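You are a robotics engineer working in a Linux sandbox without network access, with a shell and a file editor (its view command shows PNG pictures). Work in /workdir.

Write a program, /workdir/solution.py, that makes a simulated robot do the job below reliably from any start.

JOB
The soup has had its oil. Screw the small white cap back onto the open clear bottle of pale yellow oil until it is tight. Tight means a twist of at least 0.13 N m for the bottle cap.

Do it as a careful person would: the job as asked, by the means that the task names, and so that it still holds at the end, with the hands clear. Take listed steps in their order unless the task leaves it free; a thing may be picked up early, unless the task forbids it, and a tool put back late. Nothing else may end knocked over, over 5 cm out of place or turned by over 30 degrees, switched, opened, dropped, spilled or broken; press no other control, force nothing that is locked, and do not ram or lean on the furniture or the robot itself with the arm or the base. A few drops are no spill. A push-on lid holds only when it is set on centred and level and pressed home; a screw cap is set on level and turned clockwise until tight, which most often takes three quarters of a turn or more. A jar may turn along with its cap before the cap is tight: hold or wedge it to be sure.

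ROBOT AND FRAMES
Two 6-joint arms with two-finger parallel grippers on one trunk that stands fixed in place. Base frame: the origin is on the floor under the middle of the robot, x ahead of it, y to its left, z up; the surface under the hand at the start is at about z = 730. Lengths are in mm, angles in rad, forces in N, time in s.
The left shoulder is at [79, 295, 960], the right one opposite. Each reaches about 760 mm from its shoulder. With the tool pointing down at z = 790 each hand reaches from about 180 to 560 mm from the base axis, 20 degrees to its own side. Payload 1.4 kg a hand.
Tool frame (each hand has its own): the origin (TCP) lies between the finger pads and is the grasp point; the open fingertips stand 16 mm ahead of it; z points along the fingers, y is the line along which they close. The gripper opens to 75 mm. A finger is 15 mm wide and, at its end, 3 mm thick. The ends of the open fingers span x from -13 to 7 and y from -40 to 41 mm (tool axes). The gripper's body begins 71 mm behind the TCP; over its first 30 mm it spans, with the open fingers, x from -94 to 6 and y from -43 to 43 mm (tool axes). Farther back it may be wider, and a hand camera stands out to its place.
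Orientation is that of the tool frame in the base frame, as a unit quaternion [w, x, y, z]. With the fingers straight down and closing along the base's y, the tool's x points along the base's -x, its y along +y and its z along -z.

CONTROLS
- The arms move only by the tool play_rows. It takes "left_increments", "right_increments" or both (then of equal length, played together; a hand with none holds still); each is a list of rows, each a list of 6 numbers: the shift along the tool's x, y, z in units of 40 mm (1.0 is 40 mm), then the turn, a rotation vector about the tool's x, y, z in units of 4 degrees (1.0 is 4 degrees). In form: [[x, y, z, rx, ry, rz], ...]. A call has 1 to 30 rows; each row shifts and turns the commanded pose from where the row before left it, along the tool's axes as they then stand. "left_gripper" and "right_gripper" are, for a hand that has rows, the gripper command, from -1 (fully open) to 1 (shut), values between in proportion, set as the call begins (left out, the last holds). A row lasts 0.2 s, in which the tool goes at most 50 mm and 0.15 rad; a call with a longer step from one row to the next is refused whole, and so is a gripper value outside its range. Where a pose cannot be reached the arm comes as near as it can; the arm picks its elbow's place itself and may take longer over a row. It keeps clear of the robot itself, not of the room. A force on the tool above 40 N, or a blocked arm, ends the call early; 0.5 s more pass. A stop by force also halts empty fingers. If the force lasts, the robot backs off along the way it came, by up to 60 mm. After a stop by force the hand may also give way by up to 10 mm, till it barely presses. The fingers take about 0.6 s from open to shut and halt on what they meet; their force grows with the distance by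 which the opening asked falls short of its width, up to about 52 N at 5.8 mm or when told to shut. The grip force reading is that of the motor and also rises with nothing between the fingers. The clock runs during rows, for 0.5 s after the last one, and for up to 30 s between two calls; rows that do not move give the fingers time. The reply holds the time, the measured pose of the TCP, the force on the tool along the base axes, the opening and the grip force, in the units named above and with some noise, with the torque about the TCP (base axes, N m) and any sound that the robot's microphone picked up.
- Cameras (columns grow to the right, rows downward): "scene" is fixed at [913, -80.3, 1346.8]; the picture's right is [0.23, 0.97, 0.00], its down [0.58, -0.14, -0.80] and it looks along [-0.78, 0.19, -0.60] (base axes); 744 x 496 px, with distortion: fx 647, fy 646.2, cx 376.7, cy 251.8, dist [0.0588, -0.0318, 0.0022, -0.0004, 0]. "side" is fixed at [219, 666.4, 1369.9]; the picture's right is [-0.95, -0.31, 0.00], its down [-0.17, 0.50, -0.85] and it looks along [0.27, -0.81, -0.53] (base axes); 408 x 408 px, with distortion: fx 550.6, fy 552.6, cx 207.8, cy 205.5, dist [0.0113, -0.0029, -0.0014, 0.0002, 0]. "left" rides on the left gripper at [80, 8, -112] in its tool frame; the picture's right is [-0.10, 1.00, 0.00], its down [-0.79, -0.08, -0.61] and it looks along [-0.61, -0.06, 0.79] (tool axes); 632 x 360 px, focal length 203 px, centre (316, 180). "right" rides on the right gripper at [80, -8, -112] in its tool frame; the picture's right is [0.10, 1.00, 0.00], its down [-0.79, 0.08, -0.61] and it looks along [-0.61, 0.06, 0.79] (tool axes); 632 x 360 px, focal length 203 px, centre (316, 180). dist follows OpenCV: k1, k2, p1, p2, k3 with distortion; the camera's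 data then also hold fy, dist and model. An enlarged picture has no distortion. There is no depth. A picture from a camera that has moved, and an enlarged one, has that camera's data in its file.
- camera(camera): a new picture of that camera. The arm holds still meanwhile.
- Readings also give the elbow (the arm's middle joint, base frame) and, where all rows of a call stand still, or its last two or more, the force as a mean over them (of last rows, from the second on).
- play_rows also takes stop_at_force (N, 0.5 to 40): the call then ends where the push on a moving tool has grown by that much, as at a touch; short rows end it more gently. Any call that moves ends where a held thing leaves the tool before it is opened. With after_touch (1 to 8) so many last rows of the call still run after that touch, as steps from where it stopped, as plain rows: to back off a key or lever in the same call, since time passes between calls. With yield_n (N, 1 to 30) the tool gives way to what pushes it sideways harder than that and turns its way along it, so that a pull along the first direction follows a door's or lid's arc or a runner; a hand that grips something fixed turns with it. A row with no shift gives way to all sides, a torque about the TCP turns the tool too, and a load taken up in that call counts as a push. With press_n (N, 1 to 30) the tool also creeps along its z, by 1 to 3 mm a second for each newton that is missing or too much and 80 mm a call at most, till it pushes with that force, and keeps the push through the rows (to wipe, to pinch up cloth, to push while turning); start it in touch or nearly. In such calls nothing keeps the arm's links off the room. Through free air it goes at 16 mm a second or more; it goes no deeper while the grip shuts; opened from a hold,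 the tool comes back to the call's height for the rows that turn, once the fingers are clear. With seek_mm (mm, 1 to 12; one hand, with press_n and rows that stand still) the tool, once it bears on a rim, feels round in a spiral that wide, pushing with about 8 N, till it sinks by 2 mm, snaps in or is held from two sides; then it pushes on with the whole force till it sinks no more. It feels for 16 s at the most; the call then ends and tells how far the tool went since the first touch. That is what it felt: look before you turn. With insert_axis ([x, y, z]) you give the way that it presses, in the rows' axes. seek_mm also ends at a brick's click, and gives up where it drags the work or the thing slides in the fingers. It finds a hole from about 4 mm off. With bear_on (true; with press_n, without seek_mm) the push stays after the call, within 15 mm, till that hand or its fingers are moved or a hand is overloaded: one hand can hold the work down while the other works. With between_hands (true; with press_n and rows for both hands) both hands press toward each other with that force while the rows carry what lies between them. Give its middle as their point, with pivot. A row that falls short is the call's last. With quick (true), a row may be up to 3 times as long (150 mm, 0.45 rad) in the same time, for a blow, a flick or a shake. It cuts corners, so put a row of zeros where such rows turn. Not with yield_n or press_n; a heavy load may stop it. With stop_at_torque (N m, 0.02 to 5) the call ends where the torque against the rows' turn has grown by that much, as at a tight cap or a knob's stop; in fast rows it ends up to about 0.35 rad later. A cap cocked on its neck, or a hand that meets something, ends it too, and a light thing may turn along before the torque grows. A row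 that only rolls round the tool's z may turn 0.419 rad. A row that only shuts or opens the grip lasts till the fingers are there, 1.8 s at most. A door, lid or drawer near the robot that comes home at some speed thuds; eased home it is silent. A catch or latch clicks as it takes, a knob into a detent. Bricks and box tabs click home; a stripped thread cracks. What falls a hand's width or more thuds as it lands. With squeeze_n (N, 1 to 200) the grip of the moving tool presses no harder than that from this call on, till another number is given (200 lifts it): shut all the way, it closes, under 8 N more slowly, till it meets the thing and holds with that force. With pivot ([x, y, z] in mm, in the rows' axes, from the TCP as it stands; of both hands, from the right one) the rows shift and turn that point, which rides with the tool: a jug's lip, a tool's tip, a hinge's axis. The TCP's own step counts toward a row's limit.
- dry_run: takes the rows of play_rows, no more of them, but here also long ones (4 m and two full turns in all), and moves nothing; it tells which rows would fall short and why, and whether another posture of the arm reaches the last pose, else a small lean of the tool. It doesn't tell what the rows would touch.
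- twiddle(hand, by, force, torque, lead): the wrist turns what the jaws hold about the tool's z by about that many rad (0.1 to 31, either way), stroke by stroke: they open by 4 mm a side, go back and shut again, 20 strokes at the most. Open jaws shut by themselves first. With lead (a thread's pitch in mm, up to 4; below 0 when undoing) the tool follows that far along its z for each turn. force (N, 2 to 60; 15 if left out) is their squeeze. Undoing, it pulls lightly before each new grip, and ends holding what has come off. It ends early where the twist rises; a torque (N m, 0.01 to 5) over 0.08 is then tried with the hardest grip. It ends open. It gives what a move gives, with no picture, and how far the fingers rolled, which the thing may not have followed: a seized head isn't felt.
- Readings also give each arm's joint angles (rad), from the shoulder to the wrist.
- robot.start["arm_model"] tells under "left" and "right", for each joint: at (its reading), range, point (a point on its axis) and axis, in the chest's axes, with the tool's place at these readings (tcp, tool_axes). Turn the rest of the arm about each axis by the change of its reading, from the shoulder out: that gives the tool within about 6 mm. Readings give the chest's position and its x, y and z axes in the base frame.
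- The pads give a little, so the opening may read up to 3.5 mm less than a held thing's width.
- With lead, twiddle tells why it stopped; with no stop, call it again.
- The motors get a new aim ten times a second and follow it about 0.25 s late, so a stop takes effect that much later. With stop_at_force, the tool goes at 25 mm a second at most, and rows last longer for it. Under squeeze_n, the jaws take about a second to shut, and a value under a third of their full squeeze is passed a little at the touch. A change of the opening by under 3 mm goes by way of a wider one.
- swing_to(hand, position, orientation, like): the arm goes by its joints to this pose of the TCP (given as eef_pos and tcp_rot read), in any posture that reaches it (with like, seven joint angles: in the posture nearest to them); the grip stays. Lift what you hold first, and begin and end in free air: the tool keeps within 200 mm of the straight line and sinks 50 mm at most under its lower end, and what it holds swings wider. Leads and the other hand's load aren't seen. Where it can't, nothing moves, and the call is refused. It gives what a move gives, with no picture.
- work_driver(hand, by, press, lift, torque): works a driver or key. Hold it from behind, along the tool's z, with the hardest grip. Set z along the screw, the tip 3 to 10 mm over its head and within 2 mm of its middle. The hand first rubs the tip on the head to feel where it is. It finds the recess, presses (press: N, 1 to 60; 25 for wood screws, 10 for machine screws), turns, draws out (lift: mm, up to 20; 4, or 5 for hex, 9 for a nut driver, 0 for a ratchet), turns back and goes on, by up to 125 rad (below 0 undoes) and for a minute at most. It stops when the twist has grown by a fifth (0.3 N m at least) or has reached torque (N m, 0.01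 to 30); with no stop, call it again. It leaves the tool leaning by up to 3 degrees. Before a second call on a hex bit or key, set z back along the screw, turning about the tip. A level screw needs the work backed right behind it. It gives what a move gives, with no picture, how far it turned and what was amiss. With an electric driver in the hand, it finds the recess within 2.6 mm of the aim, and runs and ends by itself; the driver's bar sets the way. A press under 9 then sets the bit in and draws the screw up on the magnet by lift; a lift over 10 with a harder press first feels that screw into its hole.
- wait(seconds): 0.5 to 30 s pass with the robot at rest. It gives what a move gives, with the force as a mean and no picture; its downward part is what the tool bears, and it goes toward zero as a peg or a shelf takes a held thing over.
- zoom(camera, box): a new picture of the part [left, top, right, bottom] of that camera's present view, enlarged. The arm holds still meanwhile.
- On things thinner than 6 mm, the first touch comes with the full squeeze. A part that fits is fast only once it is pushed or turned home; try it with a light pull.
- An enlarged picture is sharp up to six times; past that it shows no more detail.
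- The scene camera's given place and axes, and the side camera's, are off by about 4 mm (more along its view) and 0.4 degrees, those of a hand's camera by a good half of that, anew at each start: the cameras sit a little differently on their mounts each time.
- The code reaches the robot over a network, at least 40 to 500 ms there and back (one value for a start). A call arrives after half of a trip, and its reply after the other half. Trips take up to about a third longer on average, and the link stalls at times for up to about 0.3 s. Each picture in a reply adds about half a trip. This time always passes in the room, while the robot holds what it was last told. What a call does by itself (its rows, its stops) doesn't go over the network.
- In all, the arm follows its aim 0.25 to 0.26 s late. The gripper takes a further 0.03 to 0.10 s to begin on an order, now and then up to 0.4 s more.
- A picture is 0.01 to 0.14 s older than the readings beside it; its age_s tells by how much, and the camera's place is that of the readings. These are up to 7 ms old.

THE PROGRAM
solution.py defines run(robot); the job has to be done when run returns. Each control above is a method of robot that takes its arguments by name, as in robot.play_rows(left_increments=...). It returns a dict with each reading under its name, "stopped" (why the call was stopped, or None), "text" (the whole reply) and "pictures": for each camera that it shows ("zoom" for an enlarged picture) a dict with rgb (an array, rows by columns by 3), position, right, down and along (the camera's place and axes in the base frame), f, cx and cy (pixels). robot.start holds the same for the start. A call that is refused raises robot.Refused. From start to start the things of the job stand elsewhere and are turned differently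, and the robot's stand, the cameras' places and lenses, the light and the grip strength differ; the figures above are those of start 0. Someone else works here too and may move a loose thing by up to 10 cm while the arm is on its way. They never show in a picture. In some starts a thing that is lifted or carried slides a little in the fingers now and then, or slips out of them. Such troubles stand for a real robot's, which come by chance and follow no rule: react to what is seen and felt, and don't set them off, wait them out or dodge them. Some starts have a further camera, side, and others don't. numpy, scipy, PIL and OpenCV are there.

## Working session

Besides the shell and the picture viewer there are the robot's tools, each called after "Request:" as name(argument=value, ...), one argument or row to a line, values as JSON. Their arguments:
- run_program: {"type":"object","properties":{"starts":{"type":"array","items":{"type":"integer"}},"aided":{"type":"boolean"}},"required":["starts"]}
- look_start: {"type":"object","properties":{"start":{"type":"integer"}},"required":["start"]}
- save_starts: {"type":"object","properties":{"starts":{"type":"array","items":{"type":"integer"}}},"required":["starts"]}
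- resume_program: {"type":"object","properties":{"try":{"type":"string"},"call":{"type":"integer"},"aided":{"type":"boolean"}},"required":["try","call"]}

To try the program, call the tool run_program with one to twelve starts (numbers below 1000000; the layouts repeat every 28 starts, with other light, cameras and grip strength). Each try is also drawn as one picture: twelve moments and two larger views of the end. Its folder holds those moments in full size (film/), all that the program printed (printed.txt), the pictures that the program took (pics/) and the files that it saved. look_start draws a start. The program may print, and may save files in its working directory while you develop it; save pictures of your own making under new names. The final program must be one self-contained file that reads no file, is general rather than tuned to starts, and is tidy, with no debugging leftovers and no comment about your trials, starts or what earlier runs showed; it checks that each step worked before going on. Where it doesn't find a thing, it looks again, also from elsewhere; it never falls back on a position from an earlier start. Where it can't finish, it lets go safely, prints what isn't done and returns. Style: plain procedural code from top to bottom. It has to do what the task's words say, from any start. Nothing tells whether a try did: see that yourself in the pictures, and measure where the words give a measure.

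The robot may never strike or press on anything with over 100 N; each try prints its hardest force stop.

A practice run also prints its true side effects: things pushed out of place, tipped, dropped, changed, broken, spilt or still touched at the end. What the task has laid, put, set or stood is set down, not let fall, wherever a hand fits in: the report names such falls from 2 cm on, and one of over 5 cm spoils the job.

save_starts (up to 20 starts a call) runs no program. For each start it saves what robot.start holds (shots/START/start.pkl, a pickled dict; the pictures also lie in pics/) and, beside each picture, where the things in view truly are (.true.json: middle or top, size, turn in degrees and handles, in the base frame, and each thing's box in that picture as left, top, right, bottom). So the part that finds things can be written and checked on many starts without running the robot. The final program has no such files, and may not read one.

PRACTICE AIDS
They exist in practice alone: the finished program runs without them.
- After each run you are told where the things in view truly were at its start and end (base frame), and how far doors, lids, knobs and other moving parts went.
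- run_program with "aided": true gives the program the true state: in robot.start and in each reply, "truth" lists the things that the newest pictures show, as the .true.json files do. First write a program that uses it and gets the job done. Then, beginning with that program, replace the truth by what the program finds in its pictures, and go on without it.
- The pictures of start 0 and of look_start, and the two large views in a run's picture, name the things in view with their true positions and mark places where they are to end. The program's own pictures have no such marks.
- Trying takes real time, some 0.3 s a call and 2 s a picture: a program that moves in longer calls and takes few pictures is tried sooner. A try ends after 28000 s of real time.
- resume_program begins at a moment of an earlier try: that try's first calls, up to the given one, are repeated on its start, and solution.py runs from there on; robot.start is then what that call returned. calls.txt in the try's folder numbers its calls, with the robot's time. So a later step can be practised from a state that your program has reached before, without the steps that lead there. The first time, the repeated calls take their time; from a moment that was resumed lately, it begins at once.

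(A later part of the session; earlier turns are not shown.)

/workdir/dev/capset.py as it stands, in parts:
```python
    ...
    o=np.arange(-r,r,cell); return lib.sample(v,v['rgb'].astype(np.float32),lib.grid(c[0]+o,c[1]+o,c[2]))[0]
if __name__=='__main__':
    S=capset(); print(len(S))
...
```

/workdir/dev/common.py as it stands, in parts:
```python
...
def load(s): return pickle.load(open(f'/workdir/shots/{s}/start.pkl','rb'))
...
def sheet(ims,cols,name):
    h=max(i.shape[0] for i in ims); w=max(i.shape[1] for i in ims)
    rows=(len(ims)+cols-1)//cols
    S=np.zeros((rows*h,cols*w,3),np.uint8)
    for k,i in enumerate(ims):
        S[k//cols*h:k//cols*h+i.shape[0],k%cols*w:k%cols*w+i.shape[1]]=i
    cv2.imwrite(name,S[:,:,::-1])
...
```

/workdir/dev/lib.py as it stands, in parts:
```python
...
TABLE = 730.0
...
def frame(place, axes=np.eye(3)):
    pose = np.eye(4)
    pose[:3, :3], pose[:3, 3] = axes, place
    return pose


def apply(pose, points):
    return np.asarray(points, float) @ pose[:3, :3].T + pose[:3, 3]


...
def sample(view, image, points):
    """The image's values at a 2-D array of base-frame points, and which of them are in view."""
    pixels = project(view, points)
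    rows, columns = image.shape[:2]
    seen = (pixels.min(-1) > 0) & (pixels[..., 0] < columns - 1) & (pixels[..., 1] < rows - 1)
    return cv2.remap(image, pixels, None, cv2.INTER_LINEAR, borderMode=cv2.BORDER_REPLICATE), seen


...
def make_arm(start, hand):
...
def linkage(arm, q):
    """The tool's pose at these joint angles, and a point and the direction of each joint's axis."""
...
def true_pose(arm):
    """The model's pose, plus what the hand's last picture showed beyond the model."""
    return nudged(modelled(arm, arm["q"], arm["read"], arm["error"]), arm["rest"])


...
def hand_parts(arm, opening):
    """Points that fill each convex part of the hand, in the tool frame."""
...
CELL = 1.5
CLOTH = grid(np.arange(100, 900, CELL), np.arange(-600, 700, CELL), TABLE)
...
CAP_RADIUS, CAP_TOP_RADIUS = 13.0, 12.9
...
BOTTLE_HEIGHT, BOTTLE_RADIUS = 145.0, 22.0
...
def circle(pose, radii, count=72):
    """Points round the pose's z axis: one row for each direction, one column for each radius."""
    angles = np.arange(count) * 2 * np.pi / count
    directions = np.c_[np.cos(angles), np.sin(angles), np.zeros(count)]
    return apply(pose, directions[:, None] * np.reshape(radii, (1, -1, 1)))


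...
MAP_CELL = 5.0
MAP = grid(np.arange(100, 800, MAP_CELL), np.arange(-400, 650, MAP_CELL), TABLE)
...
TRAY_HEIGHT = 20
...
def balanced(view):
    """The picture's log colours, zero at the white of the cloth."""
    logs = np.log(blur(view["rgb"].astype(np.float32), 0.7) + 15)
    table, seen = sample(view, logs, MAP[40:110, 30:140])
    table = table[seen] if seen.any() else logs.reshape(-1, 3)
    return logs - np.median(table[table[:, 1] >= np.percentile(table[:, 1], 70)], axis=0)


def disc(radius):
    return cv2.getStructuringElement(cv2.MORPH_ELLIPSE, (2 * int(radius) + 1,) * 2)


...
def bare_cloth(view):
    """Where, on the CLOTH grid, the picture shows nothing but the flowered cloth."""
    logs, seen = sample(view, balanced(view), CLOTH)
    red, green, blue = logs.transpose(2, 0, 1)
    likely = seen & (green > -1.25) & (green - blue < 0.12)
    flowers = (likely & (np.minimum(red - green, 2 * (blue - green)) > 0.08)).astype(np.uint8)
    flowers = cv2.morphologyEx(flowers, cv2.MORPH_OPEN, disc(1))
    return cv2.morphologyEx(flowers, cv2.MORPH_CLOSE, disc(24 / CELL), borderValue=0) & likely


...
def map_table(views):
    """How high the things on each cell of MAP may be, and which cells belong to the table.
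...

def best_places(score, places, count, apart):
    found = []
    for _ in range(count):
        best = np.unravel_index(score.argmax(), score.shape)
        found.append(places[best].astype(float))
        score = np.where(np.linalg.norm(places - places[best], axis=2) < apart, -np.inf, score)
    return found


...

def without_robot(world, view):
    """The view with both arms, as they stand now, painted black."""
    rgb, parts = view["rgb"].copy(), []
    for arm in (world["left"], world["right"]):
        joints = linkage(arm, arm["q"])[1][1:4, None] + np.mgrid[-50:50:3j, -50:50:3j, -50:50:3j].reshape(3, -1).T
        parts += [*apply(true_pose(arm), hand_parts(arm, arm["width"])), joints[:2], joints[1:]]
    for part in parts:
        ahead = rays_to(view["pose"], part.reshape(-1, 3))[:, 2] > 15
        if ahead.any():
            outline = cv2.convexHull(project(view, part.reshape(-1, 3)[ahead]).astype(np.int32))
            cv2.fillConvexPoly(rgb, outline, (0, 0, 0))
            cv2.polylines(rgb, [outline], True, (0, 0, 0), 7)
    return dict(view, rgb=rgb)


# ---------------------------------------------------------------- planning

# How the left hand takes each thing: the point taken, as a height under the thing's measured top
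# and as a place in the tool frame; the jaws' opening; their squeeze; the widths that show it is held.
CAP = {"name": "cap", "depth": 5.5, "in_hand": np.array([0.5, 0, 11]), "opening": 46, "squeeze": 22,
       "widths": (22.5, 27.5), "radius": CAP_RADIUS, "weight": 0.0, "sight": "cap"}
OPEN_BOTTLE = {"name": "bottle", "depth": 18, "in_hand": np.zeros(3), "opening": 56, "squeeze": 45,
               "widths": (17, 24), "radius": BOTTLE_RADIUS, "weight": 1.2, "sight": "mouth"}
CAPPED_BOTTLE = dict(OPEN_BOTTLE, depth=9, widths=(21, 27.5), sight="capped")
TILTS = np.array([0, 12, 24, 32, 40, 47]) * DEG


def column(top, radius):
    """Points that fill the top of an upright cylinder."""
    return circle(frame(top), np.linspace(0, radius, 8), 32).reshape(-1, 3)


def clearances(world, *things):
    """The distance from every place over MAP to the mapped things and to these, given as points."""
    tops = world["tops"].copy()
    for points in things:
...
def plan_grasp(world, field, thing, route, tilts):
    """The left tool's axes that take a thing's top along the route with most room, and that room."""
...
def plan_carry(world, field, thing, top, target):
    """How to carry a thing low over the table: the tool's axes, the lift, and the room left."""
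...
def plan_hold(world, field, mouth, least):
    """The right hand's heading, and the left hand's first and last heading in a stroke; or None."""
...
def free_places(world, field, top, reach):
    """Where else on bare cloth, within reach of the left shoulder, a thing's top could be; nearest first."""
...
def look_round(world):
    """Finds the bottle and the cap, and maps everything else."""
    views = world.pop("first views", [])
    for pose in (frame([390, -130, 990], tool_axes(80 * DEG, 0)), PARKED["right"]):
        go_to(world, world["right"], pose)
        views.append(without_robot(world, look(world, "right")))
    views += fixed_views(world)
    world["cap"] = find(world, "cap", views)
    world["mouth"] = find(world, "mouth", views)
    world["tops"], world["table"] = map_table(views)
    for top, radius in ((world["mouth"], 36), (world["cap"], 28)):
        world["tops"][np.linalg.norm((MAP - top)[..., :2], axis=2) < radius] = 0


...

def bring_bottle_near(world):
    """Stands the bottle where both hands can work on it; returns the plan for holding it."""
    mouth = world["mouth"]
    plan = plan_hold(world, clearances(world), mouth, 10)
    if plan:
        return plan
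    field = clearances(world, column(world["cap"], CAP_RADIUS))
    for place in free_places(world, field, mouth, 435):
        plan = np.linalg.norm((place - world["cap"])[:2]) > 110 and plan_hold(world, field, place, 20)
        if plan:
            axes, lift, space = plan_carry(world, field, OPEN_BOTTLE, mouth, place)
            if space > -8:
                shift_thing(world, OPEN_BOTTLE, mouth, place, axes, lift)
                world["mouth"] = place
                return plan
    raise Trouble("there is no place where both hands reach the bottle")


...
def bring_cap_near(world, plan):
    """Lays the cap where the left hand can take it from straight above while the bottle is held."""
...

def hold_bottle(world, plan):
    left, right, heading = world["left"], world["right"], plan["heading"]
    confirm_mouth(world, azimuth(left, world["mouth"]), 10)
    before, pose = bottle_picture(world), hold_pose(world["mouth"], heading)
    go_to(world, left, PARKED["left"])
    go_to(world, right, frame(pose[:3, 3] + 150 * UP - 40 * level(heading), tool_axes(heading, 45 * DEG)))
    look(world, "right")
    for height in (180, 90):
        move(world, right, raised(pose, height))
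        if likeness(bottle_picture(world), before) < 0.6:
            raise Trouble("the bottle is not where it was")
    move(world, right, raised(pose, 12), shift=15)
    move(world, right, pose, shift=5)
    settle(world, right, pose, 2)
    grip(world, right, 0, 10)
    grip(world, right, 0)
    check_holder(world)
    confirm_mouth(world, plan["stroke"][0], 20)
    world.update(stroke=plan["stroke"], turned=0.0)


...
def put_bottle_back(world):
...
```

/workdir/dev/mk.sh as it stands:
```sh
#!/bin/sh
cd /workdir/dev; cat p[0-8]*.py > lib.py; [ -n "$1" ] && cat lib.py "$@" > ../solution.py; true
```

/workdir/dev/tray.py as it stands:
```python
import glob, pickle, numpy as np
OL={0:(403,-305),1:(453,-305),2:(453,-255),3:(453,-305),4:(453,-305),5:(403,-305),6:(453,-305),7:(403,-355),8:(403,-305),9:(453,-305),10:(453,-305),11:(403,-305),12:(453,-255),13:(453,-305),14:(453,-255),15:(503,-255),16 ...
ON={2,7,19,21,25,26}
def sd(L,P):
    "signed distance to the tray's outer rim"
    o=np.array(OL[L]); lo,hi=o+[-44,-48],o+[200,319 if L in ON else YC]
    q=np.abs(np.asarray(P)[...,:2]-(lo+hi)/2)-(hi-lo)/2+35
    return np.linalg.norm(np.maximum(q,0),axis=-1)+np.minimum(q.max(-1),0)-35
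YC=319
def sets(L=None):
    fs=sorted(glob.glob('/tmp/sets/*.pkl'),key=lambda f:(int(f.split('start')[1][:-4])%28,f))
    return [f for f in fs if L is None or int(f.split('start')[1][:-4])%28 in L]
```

View /workdir/v/a.png

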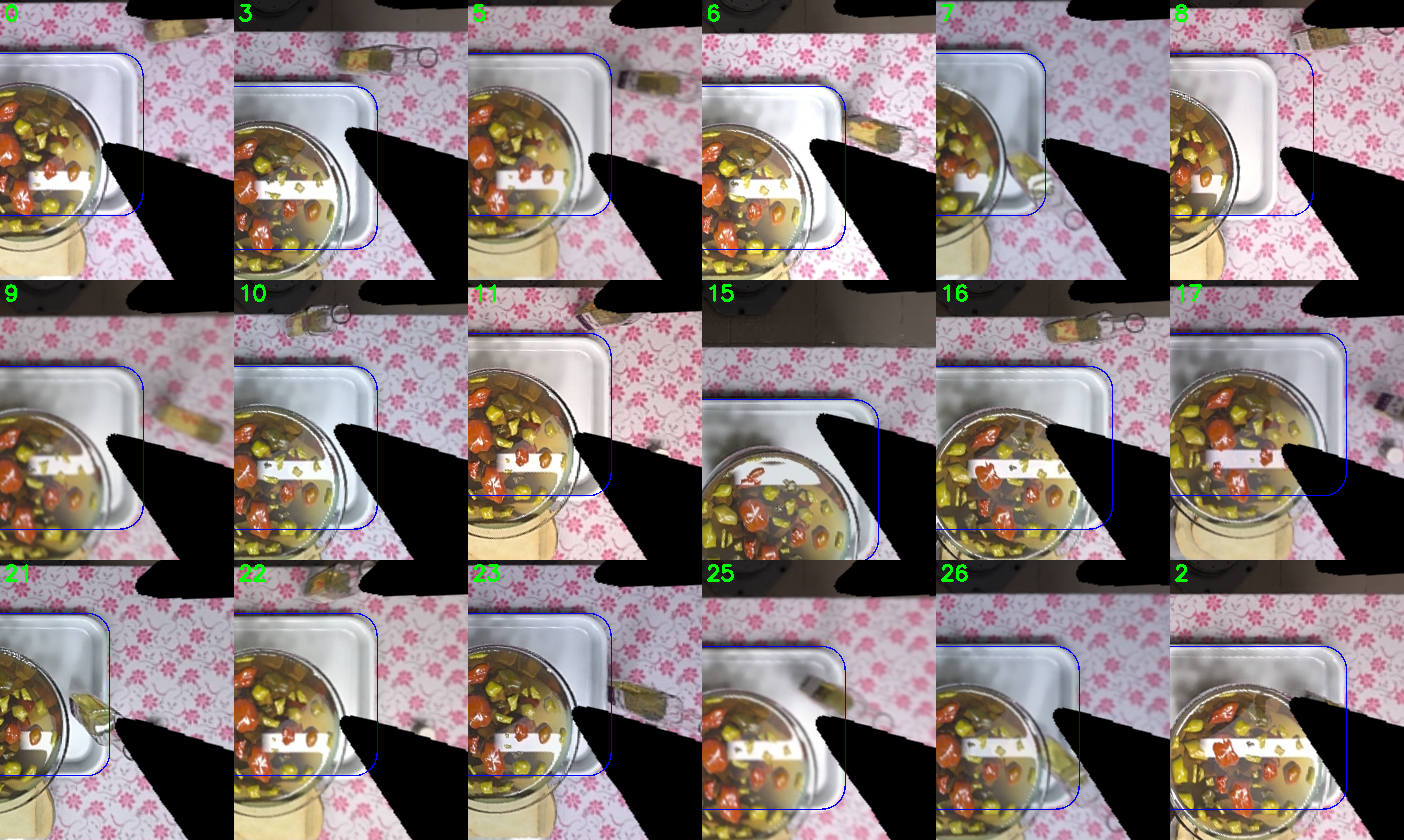

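```bash
cd /workdir/dev; sed -i 's/8:(403,-305)/8:(403,-355)/; s/319/316/g' tray.py; grep -o ',18:([0-9,-]*)' tray.py; grep -o ',8:([0-9,-]*)' tray.py; cp lib_060.bak lib060.py
python3 - <<'E'
import glob
def sub(old,new):
    hits=[f for f in glob.glob('p[0-8]*.py') if old in open(f).read()]
    assert len(hits)==1,(hits,old); s=open(hits[0]).read(); assert s.count(old)==1; open(hits[0],'w').write(s.replace(old,new))
sub('''def without_robot(world, view):
    """The view with both arms, as they stand now, painted black."""
    rgb, parts = view["rgb"].copy(), []
    for arm in (world["left"], world["right"]):
        joints = linkage(arm, arm["q"])[1][1:4, None] + np.mgrid[-50:50:3j, -50:50:3j, -50:50:3j].reshape(3, -1).T
        parts += [*apply(true_pose(arm), hand_parts(arm, arm["width"])), joints[:2], joints[1:]]
    for part in parts:
''','''def painted_out(view, parts):
    """The view with these convex parts, given as points, painted black."""
    rgb = view["rgb"].copy()
    for part in parts:
''')
sub('''            cv2.polylines(rgb, [outline], True, (0, 0, 0), 7)
    return dict(view, rgb=rgb)
''','''            cv2.polylines(rgb, [outline], True, (0, 0, 0), 7)
    return dict(view, rgb=rgb)


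def without_robot(world, view):
    """The view without both arms, as they stand now."""
    parts = []
    for arm in (world["left"], world["right"]):
        joints = linkage(arm, arm["q"])[1][1:4, None] + np.mgrid[-50:50:3j, -50:50:3j, -50:50:3j].reshape(3, -1).T
        parts += [*apply(true_pose(arm), hand_parts(arm, arm["width"])), joints[:2], joints[1:]]
    return painted_out(view, parts)


def map_the_rest(views, mouth, cap):
    """The map without the bottle and the cap, but with the tray where they stand on it."""
    # The flowers on the bottle's label would pass for cloth.
    label = np.array([circle(frame(np.r_[mouth[:2], TABLE + height]), [BOTTLE_RADIUS]) for height in (0, 60)])
    tops, table = map_table([painted_out(view, [label]) for view in views])
    for top, radius in ((mouth, 36), (cap, 28)):
        own = np.linalg.norm((MAP - top)[..., :2], axis=2) < radius
        others = cv2.morphologyEx(((tops > 0) & ~own).astype(np.uint8), cv2.MORPH_CLOSE, disc(120 / MAP_CELL))
        tops[own] = TRAY_HEIGHT if others[own].mean() > 0.5 else 0
    return tops, table
''')
sub('''    world["tops"], world["table"] = map_table(views)
    for top, radius in ((world["mouth"], 36), (world["cap"], 28)):
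        world["tops"][np.linalg.norm((MAP - top)[..., :2], axis=2) < radius] = 0
''','''    world["tops"], world["table"] = map_the_rest(views, world["mouth"], world["cap"])
''')
E
./mk.sh
cat > t45.py <<'E'
# planner check on every saved view set: t45.py module tag [layouts]
import sys, os, importlib, time
os.environ['OMP_NUM_THREADS']='1'
from tray import *
import cv2; cv2.setNumThreads(1)
M=importlib.import_module(sys.argv[1]); tag=sys.argv[2]; os.makedirs(f'/tmp/maps_{tag}',exist_ok=True)
def world_of(f):
    D=pickle.load(open(f,'rb')); name=os.path.basename(f)[:-4]; mf=f'/tmp/maps_{tag}/{name}.pkl'
    if os.path.exists(mf): return pickle.load(open(mf,'rb'))
    st=[p for n in ('bring_bottle_near','looked','hold_bottle') for p in glob.glob(f'/workdir/runs/{name}/{n}.pkl')]
    start=pickle.load(open(f'/workdir/shots/{D["start"]%28}/start.pkl','rb'))
    w={h:M.make_arm(start,h) for h in ('left','right')}
    if st:
        s=pickle.load(open(st[0],'rb'))[0]
        for h in w:
            if len(s[h]['error'])==15 and int(name[:3])>=52: w[h]=s[h]
    w.update(mouth=D['mouth'],cap=D['cap'],L=D['start']%28,name=name)
    if hasattr(M,'map_the_rest'): w['tops'],w['table']=M.map_the_rest(D['views'],w['mouth'],w['cap'])
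    else:
        w['tops'],w['table']=M.map_table(D['views'])
        for top,r in ((w['mouth'],36),(w['cap'],28)): w['tops'][np.linalg.norm((M.MAP-top)[...,:2],axis=2)<r]=0
    pickle.dump(w,open(mf,'wb')); return w
def one(f):
    w=world_of(f); L=w['L']; out=f'L{L} {w["name"][:4]}{w["name"][9:]}'; home=w['mouth']; moves=[]
    M.shift_thing=lambda world,thing,top,target,axes,lift: moves.append((thing['sight'],top,target,lift))
    i,j=np.round((home[:2]-M.MAP[0,0,:2])/5).astype(int); on=w['tops'][i,j]>0
    if hasattr(M,'map_the_rest') and on!=(L in ON): out+=' !ON'
    try:
        M.bring_cap_near(w,M.bring_bottle_near(w))
        if moves and moves[0][0]=='mouth':
            w.update(home=home,closed=True); M.find_bottle=lambda w,s: w['mouth']+[0,0,3]; M.put_bottle_back(w)
    except M.Trouble as e: out+=' !'+str(e)[9:30]
    for s,a,b,lift in moves:
        d=sd(L,np.linspace(a,b,30)) if L!=20 else np.full(30,99); r=13 if s=='cap' else 24
        bad=(s!='capped' and d[-1]<r+10) or (lift==18 and d.min()<min(r,max(min(d[0],d[-1]),15)-2))
        out+=f' {s}:{lift}/{d[0]:.0f},{d.min():.0f},{d[-1]:.0f}'+(str((b-home)[:2].round().astype(int)).replace(' ',',') if s=='capped' and np.any((b-home)[:2]) else '')+'!'*int(bad)
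    return out
if __name__=='__main__':
    from multiprocessing import Pool
    with Pool(2) as p: R=p.map(one,sets(sys.argv[3:] and list(map(int,sys.argv[3:])) or None),1)
    open(f'/tmp/{tag}.txt','w').write('\n'.join(R)+'\n'); print(len(R)); print('\n'.join(r for r in R if '!' in r))
E
time python3 t45.py lib060 old; time python3 t45.py lib new
```

```text
,18:(453,-255)
,8:(403,-355)
97
L10 063_68442 !no place where both h
L19 054_493883 mouth:18/-35,-35,21! capped:18/21,-35,-35!
L19 063_171183 mouth:18/-35,-35,13! capped:18/13,-35,-35!
Still running in the background as job /tmp/bash_jobs.1000/d48cefc52431 (pid 4003).
real	7m0.303s
user	12m40.847s
sys	0m45.783s
```

```bash
cd /workdir/dev; cat > t46.py <<'E'
import sys
from common import sheet
from tray import *
from lib import *
ims=[]
for f in sys.argv[2:]:
    w=pickle.load(open(glob.glob(f'/tmp/maps_{sys.argv[1]}/*{f}.pkl')[-1],'rb'))
    H,T=w['tops'],w['table']; im=cv2.applyColorMap(np.clip(H*1.5,0,255).astype(np.uint8),cv2.COLORMAP_TURBO)[...,::-1].copy(); im[~T]=60
    im=cv2.resize(im,None,fx=3,fy=3,interpolation=cv2.INTER_NEAREST); P=lambda p:(int((p[1]+402.5)*.6),int((p[0]-97.5)*.6))
    cv2.circle(im,P(w['mouth']),13,(255,255,255)); cv2.circle(im,P(w['cap']),8,(255,255,255))
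    mouth=w['mouth']; field=clearances(w,column(w['cap'],CAP_RADIUS)); n=0
    for k,place in enumerate(free_places(w,field,mouth,435)):
        plan=np.linalg.norm((place-w['cap'])[:2])>110 and plan_hold(w,field,place,20)
        cv2.circle(im,P(place),2,(0,255,0) if plan else (255,0,0),-1)
        if plan and n<5: n+=1; print(f,k,place,plan_carry(w,field,OPEN_BOTTLE,mouth,place)[1:], plan_grasp(w,field,OPEN_BOTTLE,[mouth],TILTS)[1])
    ims.append(im)
sheet(ims,2,'/workdir/v/a.png')
E
grep L10 /tmp/old.txt; python3 t46.py old 68442 $(grep 'L10 054' /tmp/old.txt | cut -d' ' -f2 | cut -d_ -f2)
```

```text
L10 032_122 mouth:18/61,42,56 cap:18/78,78,129 capped:18/56,42,61
L10 047_777738 mouth:18/61,42,56 cap:18/79,79,129 capped:18/56,42,61
L10 048_777738 mouth:18/61,42,56 cap:18/79,79,129 capped:18/56,42,61
L10 054_763346 mouth:18/61,38,43 cap:18/80,80,129 capped:18/43,38,61
L10 063_68442 !no place where both h
68442 0 [380.          40.         874.82091768] (0, -inf) 20
68442 12 [420.         120.         874.82091768] (0, -inf) 20
68442 13 [440.         120.         874.82091768] (0, -inf) 20
68442 14 [380.         140.         874.82091768] (0, -inf) 20
68442 15 [400.         140.         874.82091768] (0, -inf) 20
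763346 0 [380.          20.         874.88141453] (18, 20) 20
763346 1 [380.          40.         874.88141453] (18, 20) 20
763346 2 [400.          40.         874.88141453] (18, 20) 20
763346 3 [380.          60.         874.88141453] (18, 20) 20
763346 4 [400.          60.         874.88141453] (18, 20) 20
```

View /workdir/v/a.png

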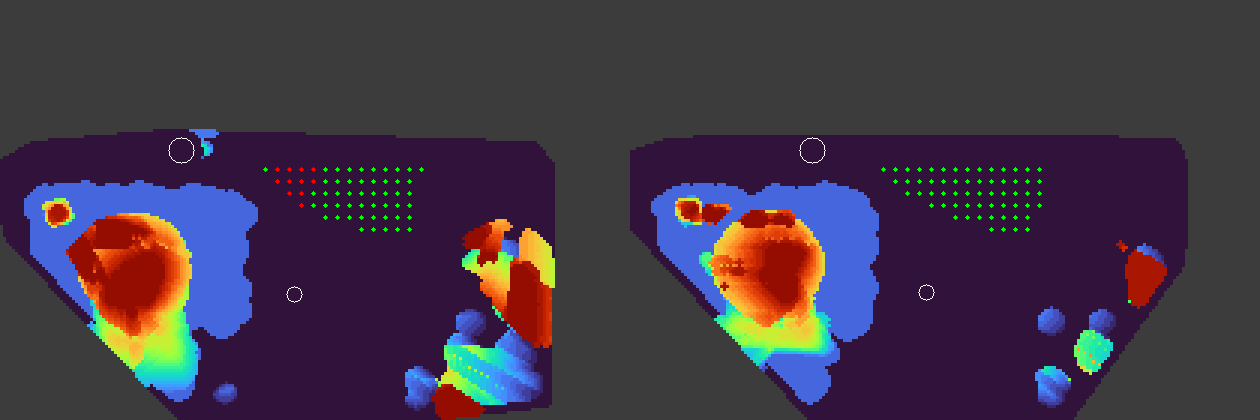

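```bash
J=/tmp/bash_jobs.1000/d48cefc52431; while [ ! -f $J/rc ]; do sleep 5; done; tail -n +5 $J/stdout; diff /tmp/old.txt /tmp/new.txt | grep '^[<>]' | sort -k2,3 -s | cut -c1-130
```

```text
L19 054_493883 mouth:18/-35,-35,21! capped:18/21,-35,-35!
L19 063_171183 mouth:18/-35,-35,13! capped:18/13,-35,-35!
97
L1 036_598781 !ON cap:18/80,80,129
L1 048_28001 !ON cap:18/77,77,129
L1 052_109845 !ON cap:18/79,79,129
L1 056_109845 !ON cap:18/78,78,129
L4 049_184132 !ON cap:18/79,79,149
L4 054_409392 !ON cap:18/79,79,149
L6 049_164590 !ON mouth:38/21,21,109 cap:18/79,79,169 capped:38/109,21,21
L6 052_461614 !ON mouth:38/21,21,109 cap:18/80,80,169 capped:38/109,21,21
L9 036_634041 !ON mouth:38/50,50,111 cap:18/79,79,149 capped:38/111,50,50
L10 032_122 !ON !no place where both h
L10 047_777738 !ON !no place where both h
L10 063_68442 !no place where both h
L11 054_308963 !hand has no room to t
L13 032_209 !no place where both h
L14 032_238 !ON cap:18/77,77,79
L14 052_238 !ON cap:18/78,78,79
L14 052_789614 !ON cap:18/77,77,79
L14 053_238 !ON cap:18/77,77,79
L14 056_238 !ON cap:18/77,77,79
L18 032_326 !ON cap:18/76,76,79
L18 057_187030 !ON mouth:38/21,21,63 cap:18/79,79,79 capped:38/63,21,21
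L20 036_679412 !ON
L20 049_349908 !ON
L20 052_76 !ON
L20 057_759156 !ON
L23 032_443 !ON mouth:38/20,20,89 cap:18/79,79,129 capped:38/89,20,20
L23 049_230995 !ON mouth:38/22,22,69 cap:18/80,80,129 capped:38/69,22,22
< L1 036_598781 cap:18/80,80,129
> L1 036_598781 !ON cap:18/80,80,129
< L1 048_28001 cap:18/77,77,129
> L1 048_28001 !ON cap:18/77,77,129
< L1 052_109845 cap:18/79,79,129
> L1 052_109845 !ON cap:18/79,79,129
< L1 056_109845 cap:18/78,78,129
> L1 056_109845 !ON cap:18/78,78,129
< L10 032_122 mouth:18/61,42,56 cap:18/78,78,129 capped:18/56,42,61
> L10 032_122 !ON !no place where both h
< L10 047_777738 mouth:18/61,42,56 cap:18/79,79,129 capped:18/56,42,61
> L10 047_777738 !ON !no place where both h
< L11 054_308963
> L11 054_308963 !hand has no room to t
< L13 032_209 cap:18/80,80,149
> L13 032_209 !no place where both h
< L14 032_238 cap:18/77,77,79
> L14 032_238 !ON cap:18/77,77,79
< L14 052_238 cap:18/78,78,79
> L14 052_238 !ON cap:18/78,78,79
< L14 052_789614 cap:18/77,77,79
> L14 052_789614 !ON cap:18/77,77,79
< L14 053_238 cap:18/77,77,79
> L14 053_238 !ON cap:18/77,77,79
< L14 056_238 cap:18/77,77,79
> L14 056_238 !ON cap:18/77,77,79
< L18 032_326 cap:18/76,76,79
> L18 032_326 !ON cap:18/76,76,79
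< L18 057_187030 cap:18/79,79,79
> L18 057_187030 !ON mouth:38/21,21,63 cap:18/79,79,79 capped:38/63,21,21
< L19 032_355 mouth:38/-36,-36,46 capped:38/46,-36,-36
> L19 032_355 mouth:38/-36,-36,57 capped:38/57,-36,-36
< L19 047_450427 mouth:38/-36,-36,40 capped:38/40,-36,-36
> L19 047_450427 mouth:38/-36,-36,46 capped:38/46,-36,-36
< L19 054_493883 mouth:18/-35,-35,21! capped:18/21,-35,-35!
> L19 054_493883 mouth:38/-35,-35,46 capped:38/46,-35,-35
< L19 063_171183 mouth:18/-35,-35,13! capped:18/13,-35,-35!
> L19 063_171183 mouth:38/-35,-35,41 capped:38/41,-35,-35
< L20 036_679412
> L20 036_679412 !ON
< L20 049_349908
> L20 049_349908 !ON
< L20 052_76
> L20 052_76 !ON
< L20 057_759156
> L20 057_759156 !ON
< L23 032_443 mouth:18/20,20,69 cap:18/79,79,129 capped:18/69,20,20
> L23 032_443 !ON mouth:38/20,20,89 cap:18/79,79,129 capped:38/89,20,20
< L23 049_230995 mouth:18/22,22,89 cap:18/80,80,129 capped:18/89,22,22
> L23 049_230995 !ON mouth:38/22,22,69 cap:18/80,80,129 capped:38/69,22,22
< L4 049_184132 cap:18/79,79,129
> L4 049_184132 !ON cap:18/79,79,149
< L4 054_409392 cap:18/79,79,129
> L4 054_409392 !ON cap:18/79,79,149
< L6 049_164590 mouth:38/21,21,89 cap:18/79,79,149 capped:38/89,21,21
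> L6 049_164590 !ON mouth:38/21,21,109 cap:18/79,79,169 capped:38/109,21,21
< L6 052_461614 mouth:18/21,21,89 cap:18/80,80,149 capped:18/89,21,21
> L6 052_461614 !ON mouth:38/21,21,109 cap:18/80,80,169 capped:38/109,21,21
< L9 036_634041 mouth:18/50,50,109 cap:18/79,79,169 capped:18/109,50,50
> L9 036_634041 !ON mouth:38/50,50,111 cap:18/79,79,149 capped:38/111,50,50
< L9 047_711013 mouth:18/50,50,89 cap:18/79,79,149 capped:18/89,50,50
> L9 047_711013 mouth:18/50,50,109 cap:18/79,79,169 capped:18/109,50,50
< L9 048_28009 mouth:18/49,49,89 cap:18/78,78,149 capped:18/89,49,49
> L9 048_28009 mouth:18/49,49,109 cap:18/78,78,169 capped:18/109,49,49
< L9 054_248117 mouth:18/49,49,89 cap:18/78,78,149 capped:18/89,49,49
> L9 054_248117 mouth:18/49,49,109 cap:18/78,78,169 capped:18/109,49,49
```

```bash
cd /workdir/dev; cat > t47.py <<'E'
import sys, time
from common import sheet
from tray import *
from lib060 import *
ims=[]
for n in sys.argv[1:]:
    D=pickle.load(open(sorted(glob.glob(f'/tmp/sets/*start{n}.pkl'))[-1],'rb')); V=D['views']
    i,j=((D['mouth']-CLOTH[0,0])/CELL).astype(int)[:2]; sl=(slice(i-100,i+60),slice(j-80,j+80))
    for v in (V+V)[:10]:
        rgb,seen=sample(v,v['rgb'],CLOTH); rgb=(rgb*seen[...,None]).copy()
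        logs,seen=sample(v,balanced(v),CLOTH); red,green,blue=logs.transpose(2,0,1)
        likely=seen&(green>-1.25)&(green-blue<.12); fl=likely&(np.minimum(red-green,2*(blue-green))>.08)
        a,b=[cv2.morphologyEx(m.astype(np.uint8),cv2.MORPH_OPEN,disc(1))>0 for m in (fl,fl&(red>blue))]
        rgb[a]=(0,0,255); rgb[b]=(0,190,0); ims.append(rgb[sl])
sheet(ims,10,'/workdir/v/a.png')
E
python3 t47.py 171183 493883 450427 68442 122 209
```

```text
(no output)
```

View /workdir/v/a.png

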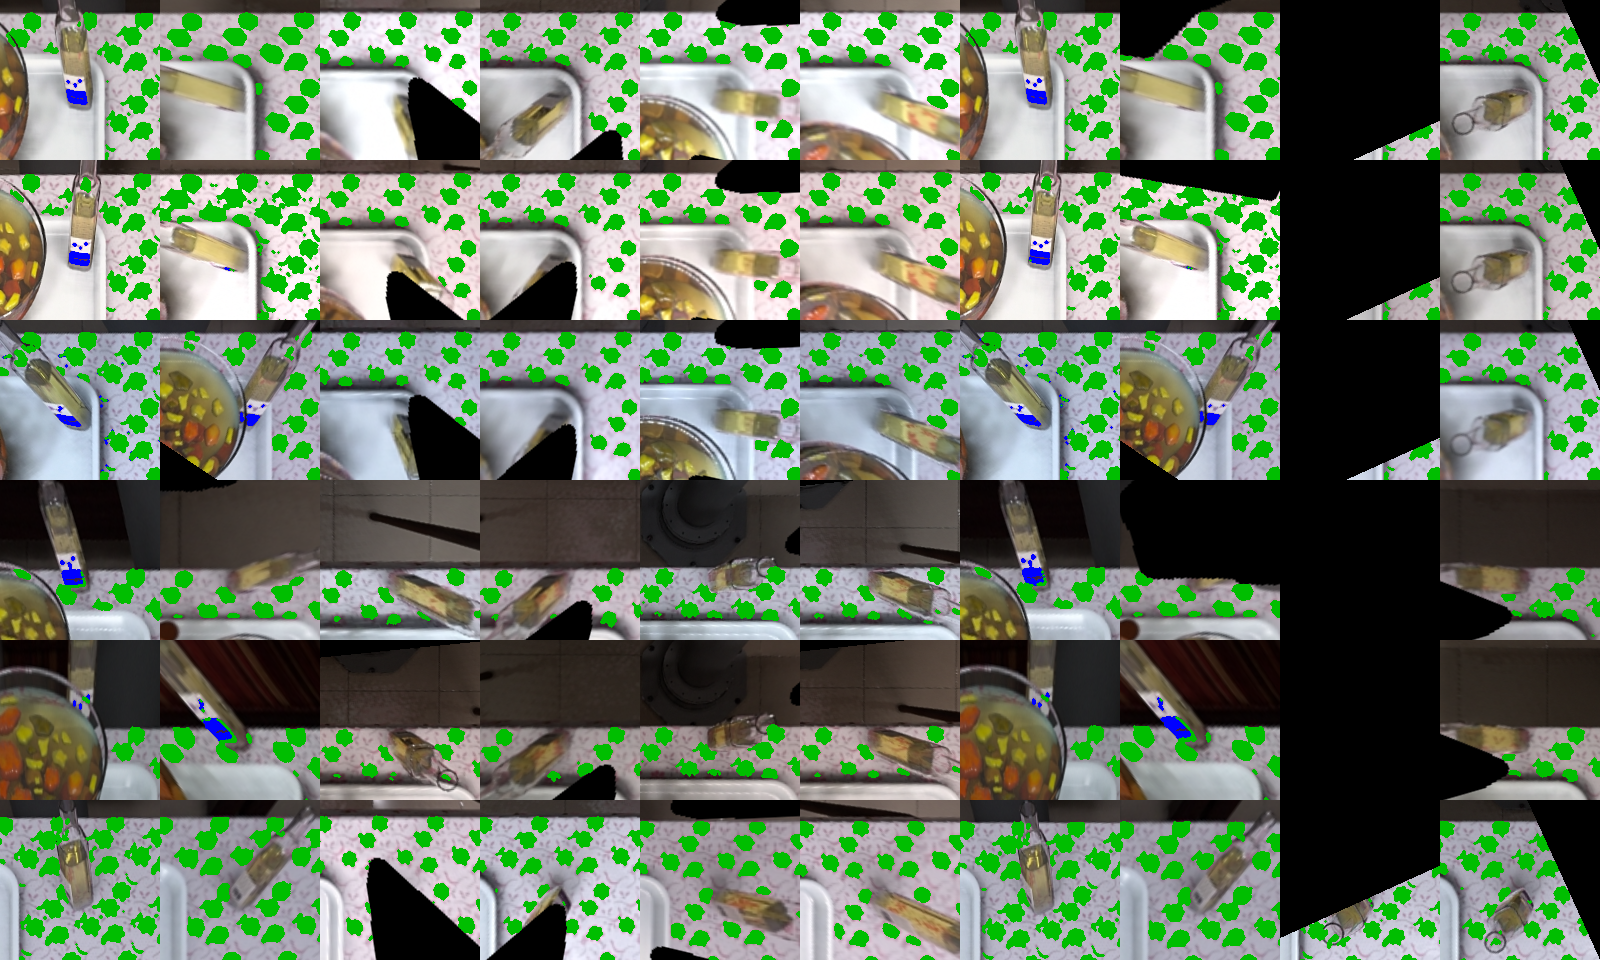

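```bash
cd /workdir/dev; cat > ed.py <<'E'
import glob
def sub(old,new):
    hits=[f for f in glob.glob('/workdir/dev/p[0-8]*.py') if old in open(f).read()]
    assert len(hits)==1,(hits,old); s=open(hits[0]).read(); assert s.count(old)==1; open(hits[0],'w').write(s.replace(old,new))
E
python3 - <<'E'
from ed import sub
import glob
old=open('lib060.py').read(); a=old.index('def without_robot'); b=old.index('# ---------------------------------------------------------------- planning')
f=[f for f in glob.glob('p[0-8]*.py') if 'def painted_out' in open(f).read()][0]; s=open(f).read()
cur=s[s.index('def painted_out'):s.index('    return tops, table\n')+len('    return tops, table\n')]
sub(cur, old[a:b].rstrip('\n')+'\n')
sub('''    flowers = (likely & (np.minimum(red - green, 2 * (blue - green)) > 0.08)).astype(np.uint8)
''','''    # The cloth's flowers are pink; those on the bottle's label are purple.
    flowers = (likely & (red > blue) & (np.minimum(red - green, 2 * (blue - green)) > 0.08)).astype(np.uint8)
''')
sub('''    world["tops"], world["table"] = map_the_rest(views, world["mouth"], world["cap"])
''','''    world["tops"], world["table"] = map_table(views)
    unmap(world["tops"], world["mouth"], 36)
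    unmap(world["tops"], world["cap"], 28)
''')
sub('''def best_places(''','''def unmap(tops, top, radius):
    """Takes a thing off the map, with the scraps of cloth that it hid; the tray stays, if it stands on that."""
    away = np.linalg.norm((MAP - top)[..., :2], axis=2)
    others = ndimage.binary_propagation((tops > 0) & (away > 2.5 * radius), mask=(tops > 0) & (away >= radius))
    around = cv2.morphologyEx(others.astype(np.uint8), cv2.MORPH_CLOSE, disc(120 / MAP_CELL))
    tops[~others] = 0
    if around[away < radius].mean() > 0.75:
        tops[away < radius] = TRAY_HEIGHT


def best_places(''')
E
./mk.sh; diff lib060.py lib.py
cat > t48.py <<'E'
import os; os.environ['OMP_NUM_THREADS']='1'
from tray import *
from lib import *
cv2.setNumThreads(1); os.makedirs('/tmp/raw',exist_ok=True)
def one(f):
    o='/tmp/raw/'+os.path.basename(f)
    if os.path.exists(o): return
    w=pickle.load(open('/tmp/maps_old/'+os.path.basename(f),'rb')); w['tops'],w['table']=map_table(pickle.load(open(f,'rb'))['views']); pickle.dump(w,open(o,'wb'))
from multiprocessing import Pool
with Pool(2) as p: p.map(one,sets(),1)
for L in range(28):
    r=[]
    for f in sets([L]):
        w=pickle.load(open('/tmp/raw/'+os.path.basename(f),'rb')); tops=w['tops']; radius=36
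        away = np.linalg.norm((MAP - w['mouth'])[..., :2], axis=2)
        others = ndimage.binary_propagation((tops > 0) & (away > 2.5 * radius), mask=(tops > 0) & (away >= radius))
        around = cv2.morphologyEx(others.astype(np.uint8), cv2.MORPH_CLOSE, disc(120 / MAP_CELL))
        r.append(f'{around[away<radius].mean():.2f}')
    print(L,'ON' if L in ON else '',*r)
E
time python3 t48.py
```

```text
766c766,767
<     flowers = (likely & (np.minimum(red - green, 2 * (blue - green)) > 0.08)).astype(np.uint8)
---
>     # The cloth's flowers are pink; those on the bottle's label are purple.
>     flowers = (likely & (red > blue) & (np.minimum(red - green, 2 * (blue - green)) > 0.08)).astype(np.uint8)
809a811,820
> def unmap(tops, top, radius):
>     """Takes a thing off the map, with the scraps of cloth that it hid; the tray stays, if it stands on that."""
>     away = np.linalg.norm((MAP - top)[..., :2], axis=2)
>     others = ndimage.binary_propagation((tops > 0) & (away > 2.5 * radius), mask=(tops > 0) & (away >= radius))
>     around = cv2.morphologyEx(others.astype(np.uint8), cv2.MORPH_CLOSE, disc(120 / MAP_CELL))
>     tops[~others] = 0
>     if around[away < radius].mean() > 0.75:
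>         tops[away < radius] = TRAY_HEIGHT
> 
> 
1023,1024c1034,1035
<     for top, radius in ((world["mouth"], 36), (world["cap"], 28)):
<         world["tops"][np.linalg.norm((MAP - top)[..., :2], axis=2) < radius] = 0
---
>     unmap(world["tops"], world["mouth"], 36)
>     unmap(world["tops"], world["cap"], 28)
0  0.00 0.00 0.00 0.00
1  0.01 0.01 0.02 0.01
2 ON 1.00 1.00 1.00 1.00
3  0.01 0.00 0.00
4  0.00 0.00
5  0.03 0.13 0.00
6  0.49 0.41
7 ON 1.00 1.00 1.00
8  0.00 0.00 0.00
9  0.06 0.00 0.04 0.02
10  0.00 0.00 0.00 0.00 0.00
11  0.00 0.00 0.00
12  0.00 0.00 0.00
13  0.00 0.00 0.00
14  0.02 0.00 0.02 0.01 0.02 0.02
15  0.17 0.17 0.17
16  0.00 0.00 0.00
17  0.00 0.00 0.00
18  0.10 0.10 0.09
19 ON 1.00 1.00 0.88 0.92
20  0.20 0.19 0.23 0.13 0.16
21 ON 1.00 1.00 1.00
22  0.00 0.00 0.00 0.00
23  0.29 0.15 0.21 0.21
24  0.00 0.00
25 ON 1.00 1.00 1.00
26 ON 1.00 1.00 1.00 1.00 1.00
27  0.00 0.00 0.00
real	3m25.448s
user	6m5.541s
sys	0m26.642s
```

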